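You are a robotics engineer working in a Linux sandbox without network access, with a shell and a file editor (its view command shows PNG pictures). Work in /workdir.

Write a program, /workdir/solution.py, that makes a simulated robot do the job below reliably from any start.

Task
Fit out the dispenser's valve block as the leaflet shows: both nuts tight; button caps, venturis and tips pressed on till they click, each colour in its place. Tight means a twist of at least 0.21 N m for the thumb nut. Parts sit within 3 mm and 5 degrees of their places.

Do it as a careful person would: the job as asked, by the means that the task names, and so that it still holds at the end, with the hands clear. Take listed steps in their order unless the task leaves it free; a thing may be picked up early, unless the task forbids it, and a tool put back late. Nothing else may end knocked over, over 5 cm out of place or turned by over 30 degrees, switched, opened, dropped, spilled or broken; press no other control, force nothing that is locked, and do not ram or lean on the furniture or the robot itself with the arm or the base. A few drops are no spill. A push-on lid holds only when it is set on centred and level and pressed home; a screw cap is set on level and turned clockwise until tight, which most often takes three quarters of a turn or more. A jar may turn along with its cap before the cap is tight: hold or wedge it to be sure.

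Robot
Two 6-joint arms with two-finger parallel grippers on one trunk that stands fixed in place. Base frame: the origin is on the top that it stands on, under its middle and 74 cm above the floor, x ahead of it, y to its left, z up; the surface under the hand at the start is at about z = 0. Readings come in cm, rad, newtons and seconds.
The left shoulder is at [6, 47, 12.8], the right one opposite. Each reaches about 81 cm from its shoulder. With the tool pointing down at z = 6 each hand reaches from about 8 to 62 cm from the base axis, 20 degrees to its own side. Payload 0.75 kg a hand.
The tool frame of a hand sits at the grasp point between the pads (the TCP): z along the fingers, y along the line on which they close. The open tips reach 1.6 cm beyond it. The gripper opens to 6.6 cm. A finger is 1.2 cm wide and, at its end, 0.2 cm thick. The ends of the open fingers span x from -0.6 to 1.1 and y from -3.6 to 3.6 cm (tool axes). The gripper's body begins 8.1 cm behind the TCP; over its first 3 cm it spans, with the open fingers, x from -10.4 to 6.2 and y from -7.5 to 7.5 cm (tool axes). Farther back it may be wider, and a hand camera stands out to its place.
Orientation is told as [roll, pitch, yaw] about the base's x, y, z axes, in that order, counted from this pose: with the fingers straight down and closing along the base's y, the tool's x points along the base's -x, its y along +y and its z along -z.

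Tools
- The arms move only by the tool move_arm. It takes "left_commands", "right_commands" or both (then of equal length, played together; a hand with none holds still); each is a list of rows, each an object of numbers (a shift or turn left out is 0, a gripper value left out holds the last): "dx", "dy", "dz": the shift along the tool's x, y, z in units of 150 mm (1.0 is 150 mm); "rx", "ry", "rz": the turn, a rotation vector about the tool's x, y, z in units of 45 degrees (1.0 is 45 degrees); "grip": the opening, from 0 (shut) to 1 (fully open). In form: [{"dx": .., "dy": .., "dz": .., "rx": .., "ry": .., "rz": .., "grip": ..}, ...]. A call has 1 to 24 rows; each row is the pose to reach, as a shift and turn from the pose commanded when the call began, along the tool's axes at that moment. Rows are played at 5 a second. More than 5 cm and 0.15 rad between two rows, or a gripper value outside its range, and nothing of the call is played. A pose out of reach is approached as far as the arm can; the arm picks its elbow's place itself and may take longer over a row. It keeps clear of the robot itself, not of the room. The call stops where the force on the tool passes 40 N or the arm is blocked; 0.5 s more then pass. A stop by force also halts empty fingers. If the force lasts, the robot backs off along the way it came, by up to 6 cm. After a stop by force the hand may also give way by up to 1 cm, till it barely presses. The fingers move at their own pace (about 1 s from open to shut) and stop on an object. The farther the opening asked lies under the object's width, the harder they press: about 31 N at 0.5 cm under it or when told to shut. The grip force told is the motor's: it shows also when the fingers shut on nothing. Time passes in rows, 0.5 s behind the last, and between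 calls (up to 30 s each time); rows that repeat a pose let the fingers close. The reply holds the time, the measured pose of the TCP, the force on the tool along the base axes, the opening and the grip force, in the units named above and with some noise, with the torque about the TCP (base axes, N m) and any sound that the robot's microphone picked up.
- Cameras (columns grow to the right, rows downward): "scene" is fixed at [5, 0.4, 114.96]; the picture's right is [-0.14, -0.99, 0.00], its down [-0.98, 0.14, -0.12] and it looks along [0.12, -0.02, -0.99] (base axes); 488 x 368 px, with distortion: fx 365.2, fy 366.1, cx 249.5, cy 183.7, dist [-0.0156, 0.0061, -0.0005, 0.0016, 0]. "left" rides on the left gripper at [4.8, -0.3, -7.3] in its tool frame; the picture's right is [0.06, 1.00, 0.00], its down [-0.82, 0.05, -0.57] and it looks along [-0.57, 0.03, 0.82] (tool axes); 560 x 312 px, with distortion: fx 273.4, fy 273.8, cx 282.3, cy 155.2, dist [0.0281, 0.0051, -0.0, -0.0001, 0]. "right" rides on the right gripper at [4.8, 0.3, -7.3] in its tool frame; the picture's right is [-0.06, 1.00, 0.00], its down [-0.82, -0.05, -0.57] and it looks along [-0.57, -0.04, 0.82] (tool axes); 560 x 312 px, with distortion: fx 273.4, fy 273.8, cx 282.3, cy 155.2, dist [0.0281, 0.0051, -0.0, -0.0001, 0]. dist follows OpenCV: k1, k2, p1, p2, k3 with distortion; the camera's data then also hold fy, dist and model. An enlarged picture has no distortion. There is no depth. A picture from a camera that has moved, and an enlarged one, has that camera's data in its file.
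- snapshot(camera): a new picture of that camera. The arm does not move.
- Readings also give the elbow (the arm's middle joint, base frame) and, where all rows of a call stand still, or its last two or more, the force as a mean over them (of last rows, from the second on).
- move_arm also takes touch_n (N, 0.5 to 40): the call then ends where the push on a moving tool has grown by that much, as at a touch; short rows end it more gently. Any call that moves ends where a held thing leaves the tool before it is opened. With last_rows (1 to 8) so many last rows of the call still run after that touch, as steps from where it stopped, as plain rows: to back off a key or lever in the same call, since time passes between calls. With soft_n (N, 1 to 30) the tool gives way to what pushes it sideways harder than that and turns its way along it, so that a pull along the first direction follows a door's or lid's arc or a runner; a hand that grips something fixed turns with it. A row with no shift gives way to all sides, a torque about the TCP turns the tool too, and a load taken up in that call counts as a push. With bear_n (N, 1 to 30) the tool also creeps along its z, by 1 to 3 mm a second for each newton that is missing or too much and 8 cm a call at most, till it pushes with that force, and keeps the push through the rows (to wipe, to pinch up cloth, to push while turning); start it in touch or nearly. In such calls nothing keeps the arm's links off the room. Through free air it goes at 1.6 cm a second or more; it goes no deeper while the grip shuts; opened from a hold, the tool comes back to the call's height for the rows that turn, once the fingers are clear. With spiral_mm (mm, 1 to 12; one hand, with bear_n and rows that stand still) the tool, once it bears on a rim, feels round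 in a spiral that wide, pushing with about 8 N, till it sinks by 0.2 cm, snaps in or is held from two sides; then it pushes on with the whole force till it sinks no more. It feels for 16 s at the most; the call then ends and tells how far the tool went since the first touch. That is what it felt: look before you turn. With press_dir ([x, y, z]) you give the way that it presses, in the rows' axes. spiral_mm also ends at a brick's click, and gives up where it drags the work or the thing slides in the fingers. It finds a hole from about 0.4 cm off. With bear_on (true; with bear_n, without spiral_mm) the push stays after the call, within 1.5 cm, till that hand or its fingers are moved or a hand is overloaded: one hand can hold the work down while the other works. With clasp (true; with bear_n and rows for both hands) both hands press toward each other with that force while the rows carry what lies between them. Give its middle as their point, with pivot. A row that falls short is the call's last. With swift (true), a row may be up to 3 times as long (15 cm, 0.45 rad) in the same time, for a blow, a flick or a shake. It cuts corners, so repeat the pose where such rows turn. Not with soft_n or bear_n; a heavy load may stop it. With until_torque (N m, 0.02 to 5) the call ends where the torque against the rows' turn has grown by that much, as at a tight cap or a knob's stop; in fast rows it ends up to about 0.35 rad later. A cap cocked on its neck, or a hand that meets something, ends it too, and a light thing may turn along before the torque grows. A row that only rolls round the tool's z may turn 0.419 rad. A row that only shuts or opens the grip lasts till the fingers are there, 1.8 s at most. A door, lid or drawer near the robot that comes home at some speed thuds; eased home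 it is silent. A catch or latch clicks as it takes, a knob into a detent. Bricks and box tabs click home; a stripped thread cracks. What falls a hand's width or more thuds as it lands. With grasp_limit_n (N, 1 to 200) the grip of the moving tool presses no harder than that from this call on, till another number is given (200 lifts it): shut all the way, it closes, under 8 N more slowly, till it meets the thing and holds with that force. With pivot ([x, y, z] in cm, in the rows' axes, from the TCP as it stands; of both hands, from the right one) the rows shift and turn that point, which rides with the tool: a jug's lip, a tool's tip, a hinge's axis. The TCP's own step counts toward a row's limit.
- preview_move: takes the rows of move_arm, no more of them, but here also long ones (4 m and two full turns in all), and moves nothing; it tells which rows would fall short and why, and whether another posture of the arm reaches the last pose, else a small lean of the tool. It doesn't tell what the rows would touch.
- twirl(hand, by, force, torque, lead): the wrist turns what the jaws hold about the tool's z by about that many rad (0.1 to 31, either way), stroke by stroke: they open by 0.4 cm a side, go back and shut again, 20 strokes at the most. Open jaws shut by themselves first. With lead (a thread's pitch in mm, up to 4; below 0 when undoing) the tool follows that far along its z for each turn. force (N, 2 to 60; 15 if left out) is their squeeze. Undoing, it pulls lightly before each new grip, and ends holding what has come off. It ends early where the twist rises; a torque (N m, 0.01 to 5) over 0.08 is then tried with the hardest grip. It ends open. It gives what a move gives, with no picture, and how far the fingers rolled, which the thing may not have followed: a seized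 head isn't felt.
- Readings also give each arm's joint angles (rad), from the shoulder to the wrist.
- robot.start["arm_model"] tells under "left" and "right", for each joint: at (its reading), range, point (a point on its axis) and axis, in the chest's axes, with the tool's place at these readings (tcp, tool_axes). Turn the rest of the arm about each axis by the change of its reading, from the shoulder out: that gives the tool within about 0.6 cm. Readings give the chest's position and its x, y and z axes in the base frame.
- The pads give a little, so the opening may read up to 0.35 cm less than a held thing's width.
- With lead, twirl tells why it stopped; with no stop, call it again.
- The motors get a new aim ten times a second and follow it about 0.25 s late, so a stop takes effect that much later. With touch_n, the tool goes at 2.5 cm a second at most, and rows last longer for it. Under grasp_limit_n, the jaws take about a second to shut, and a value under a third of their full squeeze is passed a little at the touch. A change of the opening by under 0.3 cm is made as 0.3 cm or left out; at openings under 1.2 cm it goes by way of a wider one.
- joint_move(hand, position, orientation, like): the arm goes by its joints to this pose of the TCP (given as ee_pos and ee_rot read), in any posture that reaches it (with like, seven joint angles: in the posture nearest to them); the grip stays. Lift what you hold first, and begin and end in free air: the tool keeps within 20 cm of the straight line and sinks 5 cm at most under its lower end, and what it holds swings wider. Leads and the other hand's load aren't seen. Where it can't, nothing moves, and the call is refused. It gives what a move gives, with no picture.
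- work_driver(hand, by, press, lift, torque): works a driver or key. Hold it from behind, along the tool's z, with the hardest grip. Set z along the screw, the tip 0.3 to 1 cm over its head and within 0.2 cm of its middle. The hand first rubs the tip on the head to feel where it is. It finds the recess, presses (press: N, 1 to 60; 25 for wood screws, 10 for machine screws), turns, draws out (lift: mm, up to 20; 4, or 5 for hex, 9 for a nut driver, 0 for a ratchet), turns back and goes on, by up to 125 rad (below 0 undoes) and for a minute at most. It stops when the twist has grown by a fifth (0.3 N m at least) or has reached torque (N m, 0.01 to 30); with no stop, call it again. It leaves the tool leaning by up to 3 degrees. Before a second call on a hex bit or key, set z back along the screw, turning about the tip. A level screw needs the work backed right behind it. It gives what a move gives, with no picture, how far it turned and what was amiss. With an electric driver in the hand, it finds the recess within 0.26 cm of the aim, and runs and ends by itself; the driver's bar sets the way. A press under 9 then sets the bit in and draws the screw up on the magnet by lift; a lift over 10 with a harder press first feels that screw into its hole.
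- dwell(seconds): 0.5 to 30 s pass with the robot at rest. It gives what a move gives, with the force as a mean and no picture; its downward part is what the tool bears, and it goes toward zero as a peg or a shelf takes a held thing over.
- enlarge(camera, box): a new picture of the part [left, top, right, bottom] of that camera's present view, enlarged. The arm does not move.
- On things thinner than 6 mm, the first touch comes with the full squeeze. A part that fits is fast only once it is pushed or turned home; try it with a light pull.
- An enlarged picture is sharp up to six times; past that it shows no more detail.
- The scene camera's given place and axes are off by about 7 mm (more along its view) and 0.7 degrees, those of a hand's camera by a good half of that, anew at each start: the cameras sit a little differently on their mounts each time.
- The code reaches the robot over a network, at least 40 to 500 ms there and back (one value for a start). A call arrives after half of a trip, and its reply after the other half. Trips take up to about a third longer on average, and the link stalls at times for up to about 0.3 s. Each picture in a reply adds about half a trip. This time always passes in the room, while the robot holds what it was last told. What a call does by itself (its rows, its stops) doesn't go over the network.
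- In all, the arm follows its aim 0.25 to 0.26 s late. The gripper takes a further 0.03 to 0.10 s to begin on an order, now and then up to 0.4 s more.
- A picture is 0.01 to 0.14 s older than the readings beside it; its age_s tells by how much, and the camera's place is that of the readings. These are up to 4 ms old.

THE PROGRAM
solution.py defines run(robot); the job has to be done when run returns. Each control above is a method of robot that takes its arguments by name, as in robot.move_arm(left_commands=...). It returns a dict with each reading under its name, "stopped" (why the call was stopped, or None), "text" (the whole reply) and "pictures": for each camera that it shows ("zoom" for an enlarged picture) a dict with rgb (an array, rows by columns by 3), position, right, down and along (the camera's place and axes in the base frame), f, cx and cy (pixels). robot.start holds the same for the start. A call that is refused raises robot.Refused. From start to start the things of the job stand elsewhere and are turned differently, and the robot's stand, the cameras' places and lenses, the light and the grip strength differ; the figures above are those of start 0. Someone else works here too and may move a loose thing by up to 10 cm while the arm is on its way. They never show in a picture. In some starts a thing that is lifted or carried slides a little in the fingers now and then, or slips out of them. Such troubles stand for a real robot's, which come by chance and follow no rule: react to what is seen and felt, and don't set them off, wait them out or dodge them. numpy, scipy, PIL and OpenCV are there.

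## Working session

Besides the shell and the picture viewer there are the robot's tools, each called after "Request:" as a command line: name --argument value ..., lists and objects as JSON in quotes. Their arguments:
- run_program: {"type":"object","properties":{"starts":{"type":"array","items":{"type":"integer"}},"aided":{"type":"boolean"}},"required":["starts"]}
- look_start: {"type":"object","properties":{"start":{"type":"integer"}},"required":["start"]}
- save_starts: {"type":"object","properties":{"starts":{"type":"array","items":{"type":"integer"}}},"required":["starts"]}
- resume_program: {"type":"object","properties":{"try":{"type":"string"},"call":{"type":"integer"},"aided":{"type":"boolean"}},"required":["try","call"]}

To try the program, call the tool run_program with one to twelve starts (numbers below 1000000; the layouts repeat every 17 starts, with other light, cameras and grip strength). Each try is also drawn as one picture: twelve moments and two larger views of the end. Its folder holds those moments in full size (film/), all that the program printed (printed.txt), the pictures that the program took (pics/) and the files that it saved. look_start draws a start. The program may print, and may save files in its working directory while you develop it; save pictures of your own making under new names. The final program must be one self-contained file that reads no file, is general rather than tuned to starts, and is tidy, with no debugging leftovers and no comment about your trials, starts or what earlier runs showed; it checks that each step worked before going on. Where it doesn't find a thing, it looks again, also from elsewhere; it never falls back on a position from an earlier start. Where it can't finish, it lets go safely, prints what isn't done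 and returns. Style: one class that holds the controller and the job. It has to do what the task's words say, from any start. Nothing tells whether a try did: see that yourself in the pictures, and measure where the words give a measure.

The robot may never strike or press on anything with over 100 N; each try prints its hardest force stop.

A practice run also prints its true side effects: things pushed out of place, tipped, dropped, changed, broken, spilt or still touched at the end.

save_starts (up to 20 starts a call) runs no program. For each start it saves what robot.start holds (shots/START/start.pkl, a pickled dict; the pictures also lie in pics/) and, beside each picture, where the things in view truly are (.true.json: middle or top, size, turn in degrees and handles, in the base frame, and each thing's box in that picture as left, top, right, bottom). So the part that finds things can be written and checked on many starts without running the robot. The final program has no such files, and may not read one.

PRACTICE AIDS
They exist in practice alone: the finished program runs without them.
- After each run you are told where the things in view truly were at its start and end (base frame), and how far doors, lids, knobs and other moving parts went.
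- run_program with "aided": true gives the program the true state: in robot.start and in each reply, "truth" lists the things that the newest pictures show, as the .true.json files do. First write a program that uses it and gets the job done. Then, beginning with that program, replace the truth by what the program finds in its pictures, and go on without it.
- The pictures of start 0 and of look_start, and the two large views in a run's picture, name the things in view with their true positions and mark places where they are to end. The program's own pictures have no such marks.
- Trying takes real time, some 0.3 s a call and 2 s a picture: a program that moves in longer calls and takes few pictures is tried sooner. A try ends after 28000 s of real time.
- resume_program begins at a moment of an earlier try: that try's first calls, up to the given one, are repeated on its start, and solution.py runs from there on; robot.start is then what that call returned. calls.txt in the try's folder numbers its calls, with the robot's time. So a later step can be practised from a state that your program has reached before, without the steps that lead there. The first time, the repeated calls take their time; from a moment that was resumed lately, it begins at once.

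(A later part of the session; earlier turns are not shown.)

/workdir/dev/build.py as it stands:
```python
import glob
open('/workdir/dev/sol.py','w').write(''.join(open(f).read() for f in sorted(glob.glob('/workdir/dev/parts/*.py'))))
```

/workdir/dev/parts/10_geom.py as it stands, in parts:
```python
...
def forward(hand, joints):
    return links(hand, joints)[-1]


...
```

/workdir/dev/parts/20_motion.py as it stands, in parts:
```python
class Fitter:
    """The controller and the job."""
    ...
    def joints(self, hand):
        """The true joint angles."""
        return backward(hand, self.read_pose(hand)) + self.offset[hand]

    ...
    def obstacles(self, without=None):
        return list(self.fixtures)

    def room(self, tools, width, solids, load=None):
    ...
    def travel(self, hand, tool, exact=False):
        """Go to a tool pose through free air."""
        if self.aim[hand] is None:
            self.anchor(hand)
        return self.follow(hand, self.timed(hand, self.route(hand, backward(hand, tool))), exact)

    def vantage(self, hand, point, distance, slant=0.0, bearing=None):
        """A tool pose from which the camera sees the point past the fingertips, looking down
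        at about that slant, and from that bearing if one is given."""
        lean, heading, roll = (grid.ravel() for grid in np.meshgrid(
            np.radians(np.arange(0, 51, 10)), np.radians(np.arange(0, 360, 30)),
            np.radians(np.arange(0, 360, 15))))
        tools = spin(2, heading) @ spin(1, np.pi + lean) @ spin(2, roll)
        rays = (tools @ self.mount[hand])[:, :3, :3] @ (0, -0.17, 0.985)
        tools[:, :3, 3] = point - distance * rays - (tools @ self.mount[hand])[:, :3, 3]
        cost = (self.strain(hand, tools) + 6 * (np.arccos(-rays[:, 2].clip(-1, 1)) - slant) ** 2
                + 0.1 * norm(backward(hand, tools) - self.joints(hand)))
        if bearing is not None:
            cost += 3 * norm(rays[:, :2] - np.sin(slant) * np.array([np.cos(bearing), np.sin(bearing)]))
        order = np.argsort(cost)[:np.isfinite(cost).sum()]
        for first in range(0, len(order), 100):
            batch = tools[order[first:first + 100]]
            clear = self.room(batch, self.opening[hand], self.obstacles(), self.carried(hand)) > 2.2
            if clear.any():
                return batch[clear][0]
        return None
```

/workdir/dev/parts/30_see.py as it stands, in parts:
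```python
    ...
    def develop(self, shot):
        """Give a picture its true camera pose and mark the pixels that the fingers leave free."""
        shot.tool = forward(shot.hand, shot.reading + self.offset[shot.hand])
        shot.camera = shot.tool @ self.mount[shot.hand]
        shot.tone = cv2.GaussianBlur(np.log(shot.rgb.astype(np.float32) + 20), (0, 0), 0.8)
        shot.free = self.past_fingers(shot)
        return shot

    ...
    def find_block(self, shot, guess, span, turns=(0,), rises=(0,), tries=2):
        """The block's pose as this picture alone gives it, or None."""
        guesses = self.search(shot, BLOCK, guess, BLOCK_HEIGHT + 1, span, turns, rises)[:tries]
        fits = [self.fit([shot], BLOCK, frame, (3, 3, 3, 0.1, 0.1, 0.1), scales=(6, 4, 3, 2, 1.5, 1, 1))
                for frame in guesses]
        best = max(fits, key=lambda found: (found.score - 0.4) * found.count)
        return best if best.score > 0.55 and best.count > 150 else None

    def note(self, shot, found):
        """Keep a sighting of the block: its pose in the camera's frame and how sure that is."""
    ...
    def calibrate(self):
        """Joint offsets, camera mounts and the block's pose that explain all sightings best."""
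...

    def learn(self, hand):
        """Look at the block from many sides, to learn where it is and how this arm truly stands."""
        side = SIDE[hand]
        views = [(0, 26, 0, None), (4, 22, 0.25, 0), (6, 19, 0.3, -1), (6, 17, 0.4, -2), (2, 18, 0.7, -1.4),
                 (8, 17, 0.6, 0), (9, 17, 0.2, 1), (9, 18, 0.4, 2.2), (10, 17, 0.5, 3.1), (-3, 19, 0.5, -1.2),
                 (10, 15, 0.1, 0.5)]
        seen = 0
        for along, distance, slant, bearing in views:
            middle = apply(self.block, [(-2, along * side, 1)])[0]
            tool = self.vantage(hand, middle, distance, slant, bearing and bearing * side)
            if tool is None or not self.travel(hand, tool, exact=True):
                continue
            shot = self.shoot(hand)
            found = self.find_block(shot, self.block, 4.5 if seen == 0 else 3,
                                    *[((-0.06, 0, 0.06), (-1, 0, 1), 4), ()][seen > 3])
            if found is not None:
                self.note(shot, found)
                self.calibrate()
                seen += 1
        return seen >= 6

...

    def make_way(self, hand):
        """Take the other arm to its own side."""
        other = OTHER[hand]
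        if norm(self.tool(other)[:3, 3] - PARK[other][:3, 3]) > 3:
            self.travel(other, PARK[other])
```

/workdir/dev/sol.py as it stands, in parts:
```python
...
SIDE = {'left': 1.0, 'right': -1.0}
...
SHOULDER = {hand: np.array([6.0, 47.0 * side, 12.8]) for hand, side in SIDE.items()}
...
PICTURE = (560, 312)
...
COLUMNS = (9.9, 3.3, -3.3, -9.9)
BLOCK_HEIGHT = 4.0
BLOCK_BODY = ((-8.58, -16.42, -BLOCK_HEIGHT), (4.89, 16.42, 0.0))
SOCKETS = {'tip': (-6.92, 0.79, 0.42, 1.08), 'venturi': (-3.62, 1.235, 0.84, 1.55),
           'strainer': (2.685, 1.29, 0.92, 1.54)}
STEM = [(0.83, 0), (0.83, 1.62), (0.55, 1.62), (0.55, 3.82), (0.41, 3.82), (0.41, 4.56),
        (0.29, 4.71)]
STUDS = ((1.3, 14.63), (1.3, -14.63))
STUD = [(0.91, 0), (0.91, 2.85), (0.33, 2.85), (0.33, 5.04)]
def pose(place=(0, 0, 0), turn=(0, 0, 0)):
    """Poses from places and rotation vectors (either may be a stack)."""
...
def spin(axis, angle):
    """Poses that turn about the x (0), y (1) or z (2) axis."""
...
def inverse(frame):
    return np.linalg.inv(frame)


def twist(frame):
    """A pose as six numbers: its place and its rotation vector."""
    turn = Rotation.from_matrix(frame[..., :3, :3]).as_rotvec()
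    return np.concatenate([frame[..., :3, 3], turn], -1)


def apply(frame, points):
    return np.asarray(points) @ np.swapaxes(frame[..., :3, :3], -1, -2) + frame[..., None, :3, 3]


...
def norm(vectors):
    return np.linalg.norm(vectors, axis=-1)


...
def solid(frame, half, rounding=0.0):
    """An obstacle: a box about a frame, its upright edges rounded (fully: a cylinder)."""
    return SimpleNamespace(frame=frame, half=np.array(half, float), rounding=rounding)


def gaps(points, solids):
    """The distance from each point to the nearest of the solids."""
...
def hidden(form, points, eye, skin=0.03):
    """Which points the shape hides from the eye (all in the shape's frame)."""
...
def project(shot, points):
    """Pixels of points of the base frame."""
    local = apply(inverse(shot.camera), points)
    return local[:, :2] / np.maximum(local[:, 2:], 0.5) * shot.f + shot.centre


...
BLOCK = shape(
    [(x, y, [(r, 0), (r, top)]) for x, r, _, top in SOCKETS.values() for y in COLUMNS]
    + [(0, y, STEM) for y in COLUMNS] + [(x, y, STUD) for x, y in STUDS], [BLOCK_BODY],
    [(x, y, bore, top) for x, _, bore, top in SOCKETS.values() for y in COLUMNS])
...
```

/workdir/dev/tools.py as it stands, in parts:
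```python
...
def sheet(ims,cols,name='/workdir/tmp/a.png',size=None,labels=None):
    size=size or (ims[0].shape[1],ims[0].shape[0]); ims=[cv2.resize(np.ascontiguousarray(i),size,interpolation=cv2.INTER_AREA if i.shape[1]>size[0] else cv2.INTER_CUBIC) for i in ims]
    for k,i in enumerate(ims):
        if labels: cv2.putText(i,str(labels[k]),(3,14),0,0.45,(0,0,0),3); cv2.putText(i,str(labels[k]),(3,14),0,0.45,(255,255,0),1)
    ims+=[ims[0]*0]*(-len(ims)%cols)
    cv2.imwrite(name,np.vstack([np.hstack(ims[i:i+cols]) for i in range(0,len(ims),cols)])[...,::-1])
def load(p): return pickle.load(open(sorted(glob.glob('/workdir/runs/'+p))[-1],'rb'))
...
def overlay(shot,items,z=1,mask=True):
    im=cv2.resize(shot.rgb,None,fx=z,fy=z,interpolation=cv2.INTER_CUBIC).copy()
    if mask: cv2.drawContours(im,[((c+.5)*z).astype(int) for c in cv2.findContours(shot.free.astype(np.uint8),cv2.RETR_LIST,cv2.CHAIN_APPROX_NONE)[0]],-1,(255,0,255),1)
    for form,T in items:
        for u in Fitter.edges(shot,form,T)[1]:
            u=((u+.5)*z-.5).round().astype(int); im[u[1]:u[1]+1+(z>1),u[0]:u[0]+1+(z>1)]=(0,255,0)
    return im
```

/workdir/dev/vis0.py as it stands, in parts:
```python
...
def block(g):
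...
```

View /workdir/tmp/a.png

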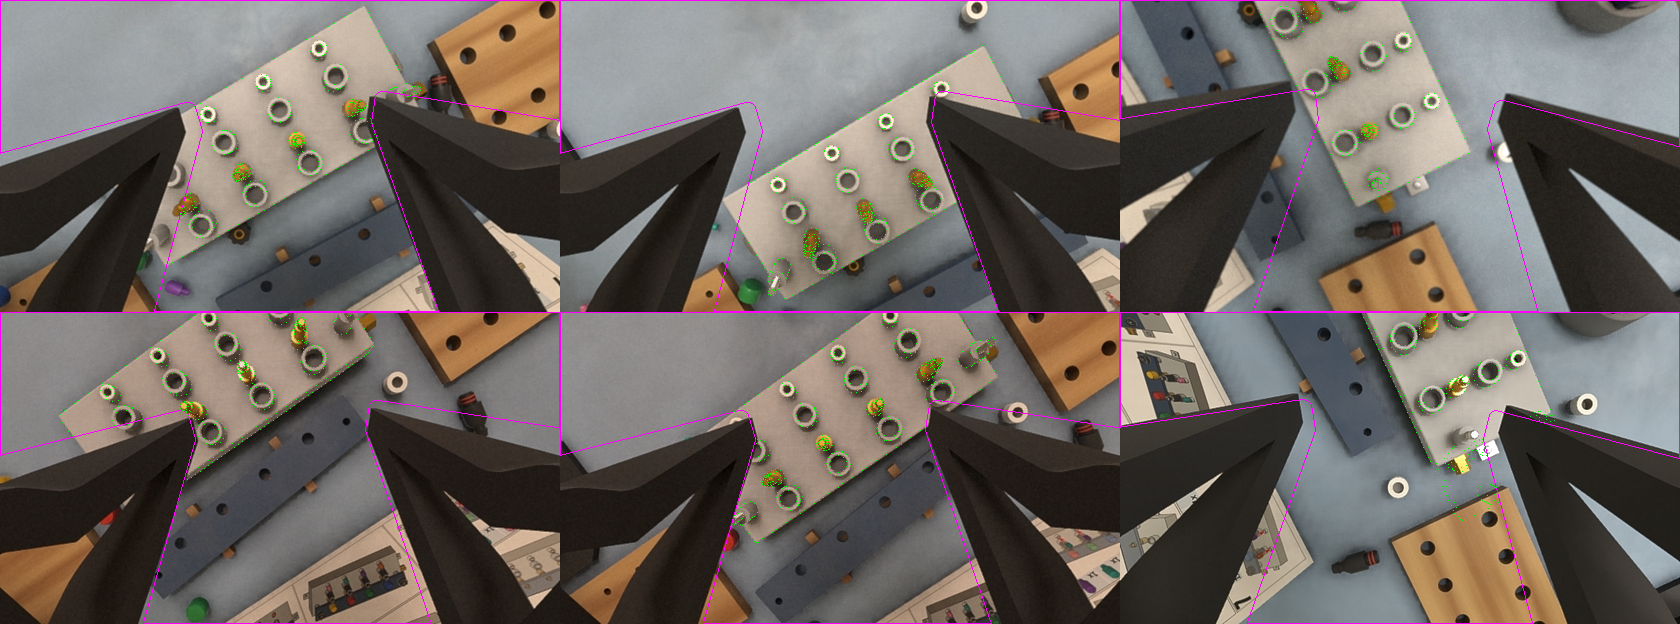

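```bash
cd /workdir; python - <<'E'
p='dev/parts/20_motion.py'; s=open(p).read()
s=s.replace('''    def vantage(self, hand, point, distance, slant=0.0, bearing=None):
        """A tool pose from which the camera sees the point past the fingertips, looking down
        at about that slant, and from that bearing if one is given."""''','''    def vantage(self, hand, point, distance, slant=0.0, bearing=None, lengthwise=None):
        """A tool pose from which the camera sees the point between the fingertips, looking down
        at about that slant; if asked, along a bearing, or with a direction upright in the picture."""''')
s=s.replace('''        order = np.argsort(cost)[:np''','''        if lengthwise is not None:
            cost += 8 * (tools[:, :3, 1] @ lengthwise) ** 2
        order = np.argsort(cost)[:np''')
s=s.replace("@ (0, -0.17, 0.985)","@ (0, -0.1, 0.995)")
s=s.replace('''        return list(self.fixtures)
''','''        return self.fixtures + self.block_solids()

    def block_solids(self):
        if self.block is None:
            return []
        low, high = np.array(BLOCK_BODY)
        out = [solid(self.block @ pose((low + high) / 2), (high - low) / 2)]
        posts = [(x, y, r, top) for x, r, _, top in SOCKETS.values() for y in COLUMNS]
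        posts += [(0, y, *step) for step in STEM[1::2] + STEM[-1:] for y in COLUMNS]
        posts += [(x, y, *step) for step in STUD[1::2] for x, y in STUDS]
        return out + [solid(self.block @ pose((x, y, top / 2)), (r, r, top / 2), r) for x, y, r, top in posts]
''')
open(p,'w').write(s)
p='dev/parts/30_see.py'; s=open(p).read()
a=s.index('    def learn(self'); b=s.index('    def make_way')
s=s[:a]+'''    def sight_block(self, hand, tool, guess, *search, least=0.65):
        """Look for the block from a tool pose, and learn from what shows."""
        if tool is None or not self.travel(hand, tool, exact=True):
            return None
        shot = self.shoot(hand)
        found = self.find_block(shot, guess, *search)
        return (shot, found) if found.score > least and found.count > 200 else None

    def locate_block(self):
        """Look over the middle of the table till the block shows."""
        for hand, place in (('right', (26, 0)), ('right', (18, -6)), ('left', (24, 8)),
                            ('right', (34, -10)), ('left', (34, 12))):
            self.make_way(hand)
            tool = self.vantage(hand, np.array([*place, 4.0]), 32, lengthwise=(0, 1, 0))
            seen = self.sight_block(hand, tool, pose((*place, BLOCK_HEIGHT)), 18,
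                                    np.arange(-0.42, 0.43, 0.06), (-1.2, 0, 1.2), 8)
            if seen:
                self.block = pose((*seen[1].frame[:2, 3], BLOCK_HEIGHT), (0, 0, twist(seen[1].frame)[5]))
                return True
        return False

    def learn(self, hand):
        """Look at the block from many sides, to learn where it is and how this arm truly stands."""
        side, count = SIDE[hand], 0
        self.make_way(hand)
        views = ((0, 31, 0, None), (0, 33, 0.2, 0), (4, 22, 0.25, -0.4), (6, 19, 0.3, -1), (6, 17, 0.4, -2),
                 (2, 18, 0.7, -1.4), (-4, 19, 0.6, -1.3), (8, 17, 0.7, -0.3), (9, 17, 0.4, 0.7),
                 (9, 18, 0.3, 2.0), (10, 17, 0.5, 3.1), (9, 15, 0.05, 0.5))
        for along, distance, slant, bearing in views:
            if count and distance > 30:
                continue
            middle = apply(self.block, [(-2, along * side, 1)])[0]
            tool = self.vantage(hand, middle, distance, slant, bearing and bearing * side,
                                None if count else self.block[:3, 1])
            search = (((9, (-0.06, 0, 0.06), (-1.2, 0, 1.2), 8), (3, (-0.05, 0, 0.05), (-0.7, 0.7), 3), (2,))
                      [min(count, 1) + (count > 4)])
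            seen = self.sight_block(hand, tool, self.block, *search)
            if seen:
                self.note(*seen)
                self.calibrate()
                count += 1
        return count >= 6

    def sweep(self, hand, cells):
        """Pictures from above that between them show these points of the table."""
        shots, left = [], np.ones(len(cells), bool)
        near = norm(cells[:, None] - cells[None]) < 11
        self.make_way(hand)
        while left.any():
            way = norm(cells - self.tool(hand)[:3, 3])
            best = np.argmax(np.where(left, (near & left).sum(1) - 0.25 * way, -np.inf))
            tool = self.vantage(hand, cells[near[best] & left].mean(0), 32, 0.1)
            left[best] = False
            if tool is not None and self.travel(hand, tool, exact=True):
                shots.append(self.shoot(hand))
                left &= ~self.shows(shots[-1], cells)
            else:
                left &= ~near[best]
        return shots

    def shows(self, shot, points):
        """Which of these points lie well inside a picture, seen steeply and past the block."""
        eye = shot.camera[:3, 3]
        inside = cv2.erode(shot.free.astype(np.uint8), np.ones((31, 31)), borderValue=0)
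        column, row = np.clip(project(shot, points), 0, np.subtract(PICTURE, 1)).astype(int).T
        steep = norm((points - eye)[:, :2]) < 1.0 * eye[2]
        local = apply(inverse(self.block), np.vstack([points, eye]))
        return (inside[row, column] > 0) & steep & ~hidden(BLOCK, local[:-1], local[-1])

'''+s[b:]
s=s.replace('''        best = max(fits, key=lambda found: (found.score - 0.4) * found.count)
        return best if best.score > 0.55 and best.count > 150 else None''','''        return max(fits, key=lambda found: (found.score - 0.5) * found.count)''').replace("gives it, or None.","gives it.")
open(p,'w').write(s)
E
python dev/build.py
cat > dev/dbg.py <<'E'
import sys,pickle,time,copy
sys.path.insert(0,'/workdir/dev')
from sol import *
np.set_printoptions(linewidth=200,suppress=True,precision=2)
def slim(sh):
    return SimpleNamespace(**{k:v for k,v in vars(sh).items() if k in ('hand','rgb','f','width','centre','reading','truth','time','tag','tool','camera')})
class D(Fitter):
    def __init__(s,robot,state=None):
        s.log=[]; s.shots=[]; s.tag=''; s.truth={}; s.t0=time.time()
        if state is None: Fitter.__init__(s,robot)
        else:
            s.__dict__.update(pickle.load(open(state,'rb'))); s.robot=robot; s.reply={**s.reply,**robot.start}
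    def call(s,name,**k):
        s.calls=getattr(s,'calls',0)+1
        return Fitter.call(s,name,**k)
    def checkpoint(s,name):
        pickle.dump({k:v for k,v in vars(s).items() if k not in('robot','log','shots','t0')},open(name+'.pkl','wb'))
        print('checkpoint',name,'call',s.calls,'t',s.reply['time'],'real',round(time.time()-s.t0))
    def play(s,hand,c,*a,**k):
        q0=s.joints(hand)-s.offset[hand]; t0=s.reply['time']
        ok=Fitter.play(s,hand,c,*a,**k); s.log.append((hand,np.array(c),q0,s.joints(hand)-s.offset[hand],t0,s.reply['time']))
        if not ok or 'short' in s.reply['text']: print('PLAY',s.calls,s.reply['text'][:300])
        return ok
    def shoot(s,hand,*a,**k):
        sh=Fitter.shoot(s,hand,*a,**k); sh.truth=s.reply.get('truth'); sh.time=s.reply['time']; sh.tag=s.tag
        s.shots.append(slim(sh)); return sh
    def dump(s,name='D.pkl'):
        pickle.dump(SimpleNamespace(**{k:v for k,v in vars(s).items() if k!='robot'}),open(name,'wb'))
E
cat > solution.py <<'E'
import sys
sys.path.insert(0,'/workdir/dev')
from dbg import *
class X(D):
    def find_block(s,*a):
        f=D.find_block(s,*a); print(f'{f.score:.2f}/{f.count}',end=' '); return f
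def run(robot):
    s=X(robot)
    try:
        s.tag='cal'; base=list(s.fixtures); s.fixtures=base+[solid(pose((30,0,0)),(40,70,6))]
        s.locate_block(); s.learn('right'); s.learn('left')
        print('\nblock',twist(s.block)); 
        for h in SIDE: print(np.degrees(s.offset[h]),twist(inverse(s.given[h])@s.mount[h])*[1,1,1,57,57,57])
        s.checkpoint('cal')
        pl=[t for sh in s.shots for t in sh.truth if 'plate' in t['name']][0]
        P=pose((*pl['centre'][:2],0),(0,0,np.radians(pl['yaw']+90)))
        s.fixtures.append(solid(P@pose((4,0,0))@spin(1,0.55)@pose((2,0,18)),(2,28,22)))
        s.tag='survey'
        for h in ('left','right'):
            cells=np.array([(x,y*SIDE[h],1.) for x in np.arange(0,67,3) for y in np.arange(0,59,3)])
            cells=cells[(gaps(cells,s.block_solids()+[base[0],solid(P@pose((30,0,0)),(24,20,9))])>0.5)&(norm(cells[:,:2]-SHOULDER[h][:2])>12)]
            print(h,len(s.sweep(h,cells)),s.reply['time'])
        things={}
        for sh in s.shots:
            for t in sh.truth:
                if 'plate' not in t['name']: things[(t['name'],*np.round(t['centre'][:2]))]=t
        s.fixtures[1]=solid(pose((30,0,0)),(40,70,2.5))
        for h in ('right','left'):
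            s.make_way(h)
            for t in sorted(things.values(),key=lambda t:np.arctan2(t['centre'][1]-SHOULDER[h][1],t['centre'][0]-6)):
                c=np.array(t['centre'],float)
                if (c[1]>0)!=(h=='left'): continue
                for k,(d,sl) in enumerate(((14,0),(13,0.65))):
                    T=s.vantage(h,c,d,sl)
                    if T is None: print('no view',t['name'],c); continue
                    s.tag=(t['name'],c,k); s.travel(h,T,True); sh=s.shoot(h)
                    u=np.clip(project(sh,c[None])[0],(140,78),(420,234)); s.shoot(h,np.r_[u-(140,78),u+(140,78)])
    finally: s.dump()
    print('done',s.reply['time'],round(time.time()-s.t0))
E
```

```text
(no output)
```

Request:
run_program --starts '[0,2]' --aided true

```text
start 0: the program ran to its end; ended at 250 s after 158 calls; force stops 0; side effects: none; picture: runs/013_start0/film.png
truly, at the start (base frame, cm): inlet strainer middle [12.5, 28.2, 1.4], turned -7.0 degrees; inlet strainer middle [45.1, 23.9, 1.4], turned -120.0 degrees; inlet strainer middle [18.3, 11.8, 1.4], turned -115.0 degrees; inlet strainer middle [23.0, 33.2, 1.4], turned 42.0 degrees; retaining plate middle [45.8, -5.1, 1.8], turned -91.0 degrees; venturi middle [38.1, 40.4, 1.2], turned 161.0 degrees; metering tip middle [25.1, -54.0, 0.8], turned -155.0 degrees; button cap middle [29.2, -43.4, 2.7], turned 95.0 degrees; venturi middle [35.3, 13.9, 1.2], turned 70.0 degrees; metering tip middle [39.7, -25.1, 0.8], turned -40.0 degrees; button cap middle [33.6, -27.2, 1.3], turned 36.0 degrees; venturi middle [52.6, 19.2, 1.2], turned -79.0 degrees; metering tip middle [23.8, -27.8, 0.8], turned -49.0 degrees; button cap middle [29.2, -52.3, 0.9], turned 156.0 degrees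; venturi middle [60.8, 25.3, 1.2], turned 63.0 degrees; metering tip middle [26.3, -46.9, 0.8], turned -122.0 degrees
truly, at the end (base frame, cm): inlet strainer middle [12.5, 28.2, 1.4], turned -7.0 degrees; inlet strainer middle [45.1, 23.9, 1.4], turned -120.0 degrees; inlet strainer middle [18.3, 11.8, 1.4], turned -115.0 degrees; inlet strainer middle [23.0, 33.2, 1.4], turned 42.0 degrees; retaining plate middle [45.8, -5.1, 1.8], turned -91.0 degrees; venturi middle [38.1, 40.4, 1.2], turned 161.0 degrees; metering tip middle [25.1, -54.0, 0.8], turned -155.0 degrees; button cap middle [29.2, -43.4, 2.7], turned 95.0 degrees; venturi middle [35.3, 13.9, 1.2], turned 70.0 degrees; metering tip middle [39.7, -25.1, 0.8], turned -40.0 degrees; button cap middle [33.6, -27.2, 1.3], turned 36.0 degrees; venturi middle [52.6, 19.2, 1.2], turned -79.0 degrees; metering tip middle [23.8, -27.8, 0.8], turned -49.0 degrees; button cap middle [29.2, -52.3, 0.9], turned 156.0 degrees; venturi middle [60.8, 25.3, 1.2], turned 63.0 degrees; metering tip middle [26.3, -46.9, 0.8], turned -122.0 degrees
0.83/729 0.83/724 0.82/687 0.84/594 0.79/602 0.79/822 0.80/738 0.82/472 0.80/504 0.81/569 0.80/570 0.81/534 0.80/763 0.80/680 0.81/626 0.78/623 0.77/729 0.81/740 0.71/589 0.79/525 0.77/545 0.76/558 0.78/570 
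block [31.61 -6.72  3.92  0.    0.   -0.01]
[ 0.11  0.31 -0.13  0.54 -3.21 -0.17] [0.09 0.26 1.09 0.44 0.73 0.51]
[-0.62  0.46 -0.64  0.48 -0.44 -3.12] [ 0.44 -0.01  0.05  0.02 -0.01 -0.16]
checkpoint cal call 53 t 95.2 real 54
left 11 137.9
right 12 186.3
no view metering tip [ 25.1 -54.    0.8]
no view metering tip [ 25.1 -54.    0.8]
no view button cap [ 29.2 -52.3   0.9]
no view metering tip [ 26.3 -46.9   0.8]
no view metering tip [ 26.3 -46.9   0.8]
no view metering tip [ 39.7 -25.1   0.8]
no view metering tip [ 39.7 -25.1   0.8]
no view button cap [ 33.6 -27.2   1.3]
no view metering tip [ 23.8 -27.8   0.8]
no view metering tip [ 23.8 -27.8   0.8]
no view venturi [52.6 19.2  1.2]
no view venturi [52.6 19.2  1.2]
done 249.8 124

start 2: the program ran to its end; ended at 220 s after 107 calls; force stops 0; side effects: none; picture: runs/013_start2/film.png
truly, at the start (base frame, cm): inlet strainer middle [20.0, 24.1, 1.4], turned 80.0 degrees; inlet strainer middle [16.8, 32.8, 1.4], turned -110.0 degrees; inlet strainer middle [25.8, 43.6, 1.4], turned 122.0 degrees; inlet strainer middle [38.0, 17.8, 1.4], turned 5.0 degrees; retaining plate middle [44.5, 3.5, 1.8], turned -90.0 degrees; venturi middle [50.7, 19.5, 1.2], turned -149.0 degrees; metering tip middle [49.2, -32.8, 0.7], turned 30.0 degrees; button cap middle [36.9, -15.9, 0.9], turned -108.0 degrees; venturi middle [27.4, 35.7, 1.2], turned 170.0 degrees; metering tip middle [25.0, -36.1, 0.7], turned -72.0 degrees; button cap middle [36.6, -46.5, 0.9], turned 38.0 degrees; venturi middle [49.9, 28.7, 1.2], turned -135.0 degrees; metering tip middle [53.3, -23.7, 0.7], turned -22.0 degrees; button cap middle [49.0, -22.4, 0.9], turned -132.0 degrees; venturi middle [59.9, 31.7, 1.2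], turned 43.0 degrees; metering tip middle [49.6, -9.7, 0.7], turned -15.0 degrees
truly, at the end (base frame, cm): inlet strainer middle [20.0, 24.1, 1.4], turned 80.0 degrees; inlet strainer middle [16.8, 32.8, 1.4], turned -110.0 degrees; inlet strainer middle [25.8, 43.6, 1.4], turned 122.0 degrees; inlet strainer middle [38.0, 17.8, 1.4], turned 5.0 degrees; retaining plate middle [44.5, 3.5, 1.8], turned -90.0 degrees; venturi middle [50.7, 19.5, 1.2], turned -149.0 degrees; metering tip middle [49.2, -32.8, 0.7], turned 30.0 degrees; button cap middle [36.9, -15.9, 0.9], turned -108.0 degrees; venturi middle [27.4, 35.7, 1.2], turned 170.0 degrees; metering tip middle [25.0, -36.1, 0.7], turned -72.0 degrees; button cap middle [36.6, -46.5, 0.9], turned 38.0 degrees; venturi middle [49.9, 28.7, 1.2], turned -135.0 degrees; metering tip middle [53.3, -23.7, 0.7], turned -22.0 degrees; button cap middle [49.0, -22.4, 0.9], turned -132.0 degrees; venturi middle [59.9, 31.7, 1.2], turned 43.0 degrees; metering tip middle [49.6, -9.7, 0.7], turned -15.0 degrees
0.84/650 0.83/720 0.82/681 0.84/592 0.82/705 0.81/846 0.82/738 0.84/482 0.82/548 0.80/596 0.78/548 0.80/518 0.81/730 0.82/670 0.86/587 0.84/602 0.83/846 0.82/737 0.82/496 0.84/551 0.82/600 0.83/571 0.82/529 
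block [30.85  3.47  4.    0.    0.    0.  ]
[-0.92 -0.17 -0.01  2.42  0.28 -1.67] [ 0.28 -0.27 -0.54 -0.18  0.15  0.14]
[-0.1  -0.25  0.28  0.46 -0.54  0.18] [ 0.14 -0.23 -0.44  0.04  0.19  0.13]
checkpoint cal call 52 t 104.3 real 56
left 12 154.8
right 13 211.5
no view button cap [ 36.6 -46.5   0.9]
no view button cap [ 36.6 -46.5   0.9]
no view metering tip [ 49.2 -32.8   0.7]
no view metering tip [ 49.2 -32.8   0.7]
no view metering tip [ 53.3 -23.7   0.7]
no view metering tip [ 53.3 -23.7   0.7]
no view button cap [ 49.  -22.4   0.9]
no view button cap [ 49.  -22.4   0.9]
no view metering tip [ 25.  -36.1   0.7]
no view metering tip [ 25.  -36.1   0.7]
no view metering tip [49.6 -9.7  0.7]
no view metering tip [49.6 -9.7  0.7]
no view button cap [ 36.9 -15.9   0.9]
no view button cap [ 36.9 -15.9   0.9]
no view inlet strainer [20.  24.1  1.4]
no view inlet strainer [20.  24.1  1.4]
no view inlet strainer [16.8 32.8  1.4]
no view inlet strainer [16.8 32.8  1.4]
no view inlet strainer [38.  17.8  1.4]
no view inlet strainer [38.  17.8  1.4]
no view venturi [50.7 19.5  1.2]
no view venturi [50.7 19.5  1.2]
no view venturi [27.4 35.7  1.2]
no view venturi [27.4 35.7  1.2]
no view venturi [49.9 28.7  1.2]
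no view venturi [49.9 28.7  1.2]
no view venturi [59.9 31.7  1.2]
no view venturi [59.9 31.7  1.2]
no view inlet strainer [25.8 43.6  1.4]
no view inlet strainer [25.8 43.6  1.4]
done 219.5 107
```

```bash
cd /workdir; cat >> dev/tools.py <<'E'
def revive(p):
    d=load(p); s=Fitter.__new__(Fitter); s.__dict__.update(vars(d)); return s
E
python - <<'E'
import sys; sys.path.insert(0,'/workdir/dev')
from tools import *
for st in (0,2):
    s=revive(f'013_start{st}/D.pkl'); R=[]
    for hand,rd,seen,wh in s.sightings:
        seen=s.block@seen; meant=forward(hand,rd+s.offset[hand])@s.mount[hand]; m=inverse(s.mount[hand])
        R.append(np.r_[(meant@m-seen@m)[:3,3]*10,np.degrees(twist(meant@inverse(seen))[3:]),norm(wh@np.r_[(meant-seen)[:3,3],twist(meant@inverse(seen))[3:]])])
    R=np.array(R); print(np.sqrt((R**2).mean(0)),np.abs(R).max(0))
ims=[]
s=revive('013_start0/D.pkl')
for sh in [x for x in s.shots if x.tag=='survey']:
    s.develop(sh); im=overlay(sh,[(BLOCK,s.block)])
    for t in sh.truth:
        cv2.circle(im,tuple(project(sh,np.array([t['centre']],float))[0].round().astype(int).tolist()),2,(255,0,0),-1)
    ims.append(im)
sheet(ims[:20],4,size=(448,250))
E
```

```text
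[0.473 0.192 0.211 0.126 0.205 0.063 1.717] [1.328 0.434 0.494 0.307 0.455 0.139 3.257]
[0.684 0.194 0.386 0.124 0.249 0.079 2.249] [2.585 0.425 1.077 0.257 0.568 0.155 4.196]
```

View /workdir/tmp/a.png

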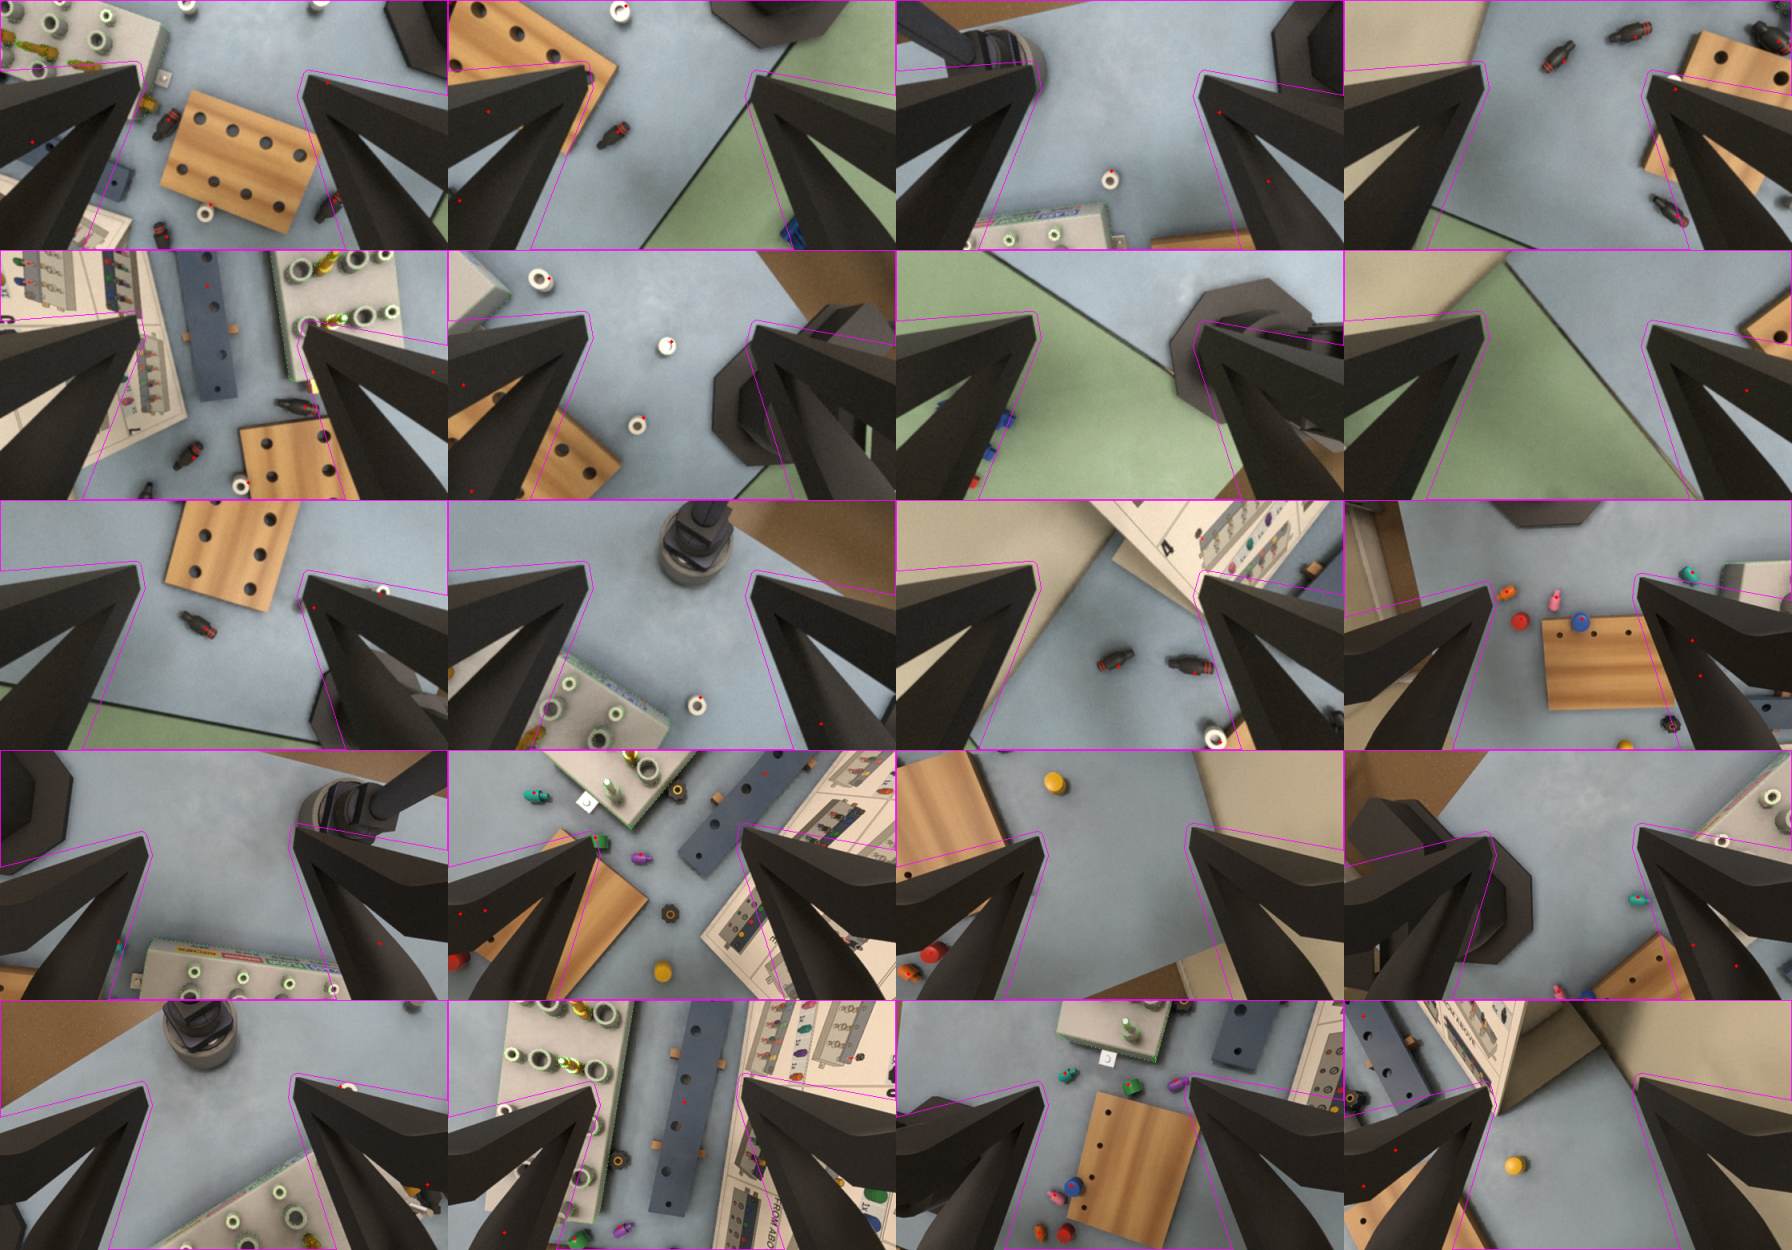

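```bash
cd /workdir; sed -i 's/(40,70,2.5))/(40,70,2.0))/; s/((14,0),(13,0.65))/((16,0),(15,0.65))/' solution.py; sed -i "s/print(f'{f.score:.2f}\/{f.count}',end=' ');/(f.score<0.74) and print(f'{f.score:.2f}\/{f.count}',end=' ');/" solution.py
```

```text
(no output)
```

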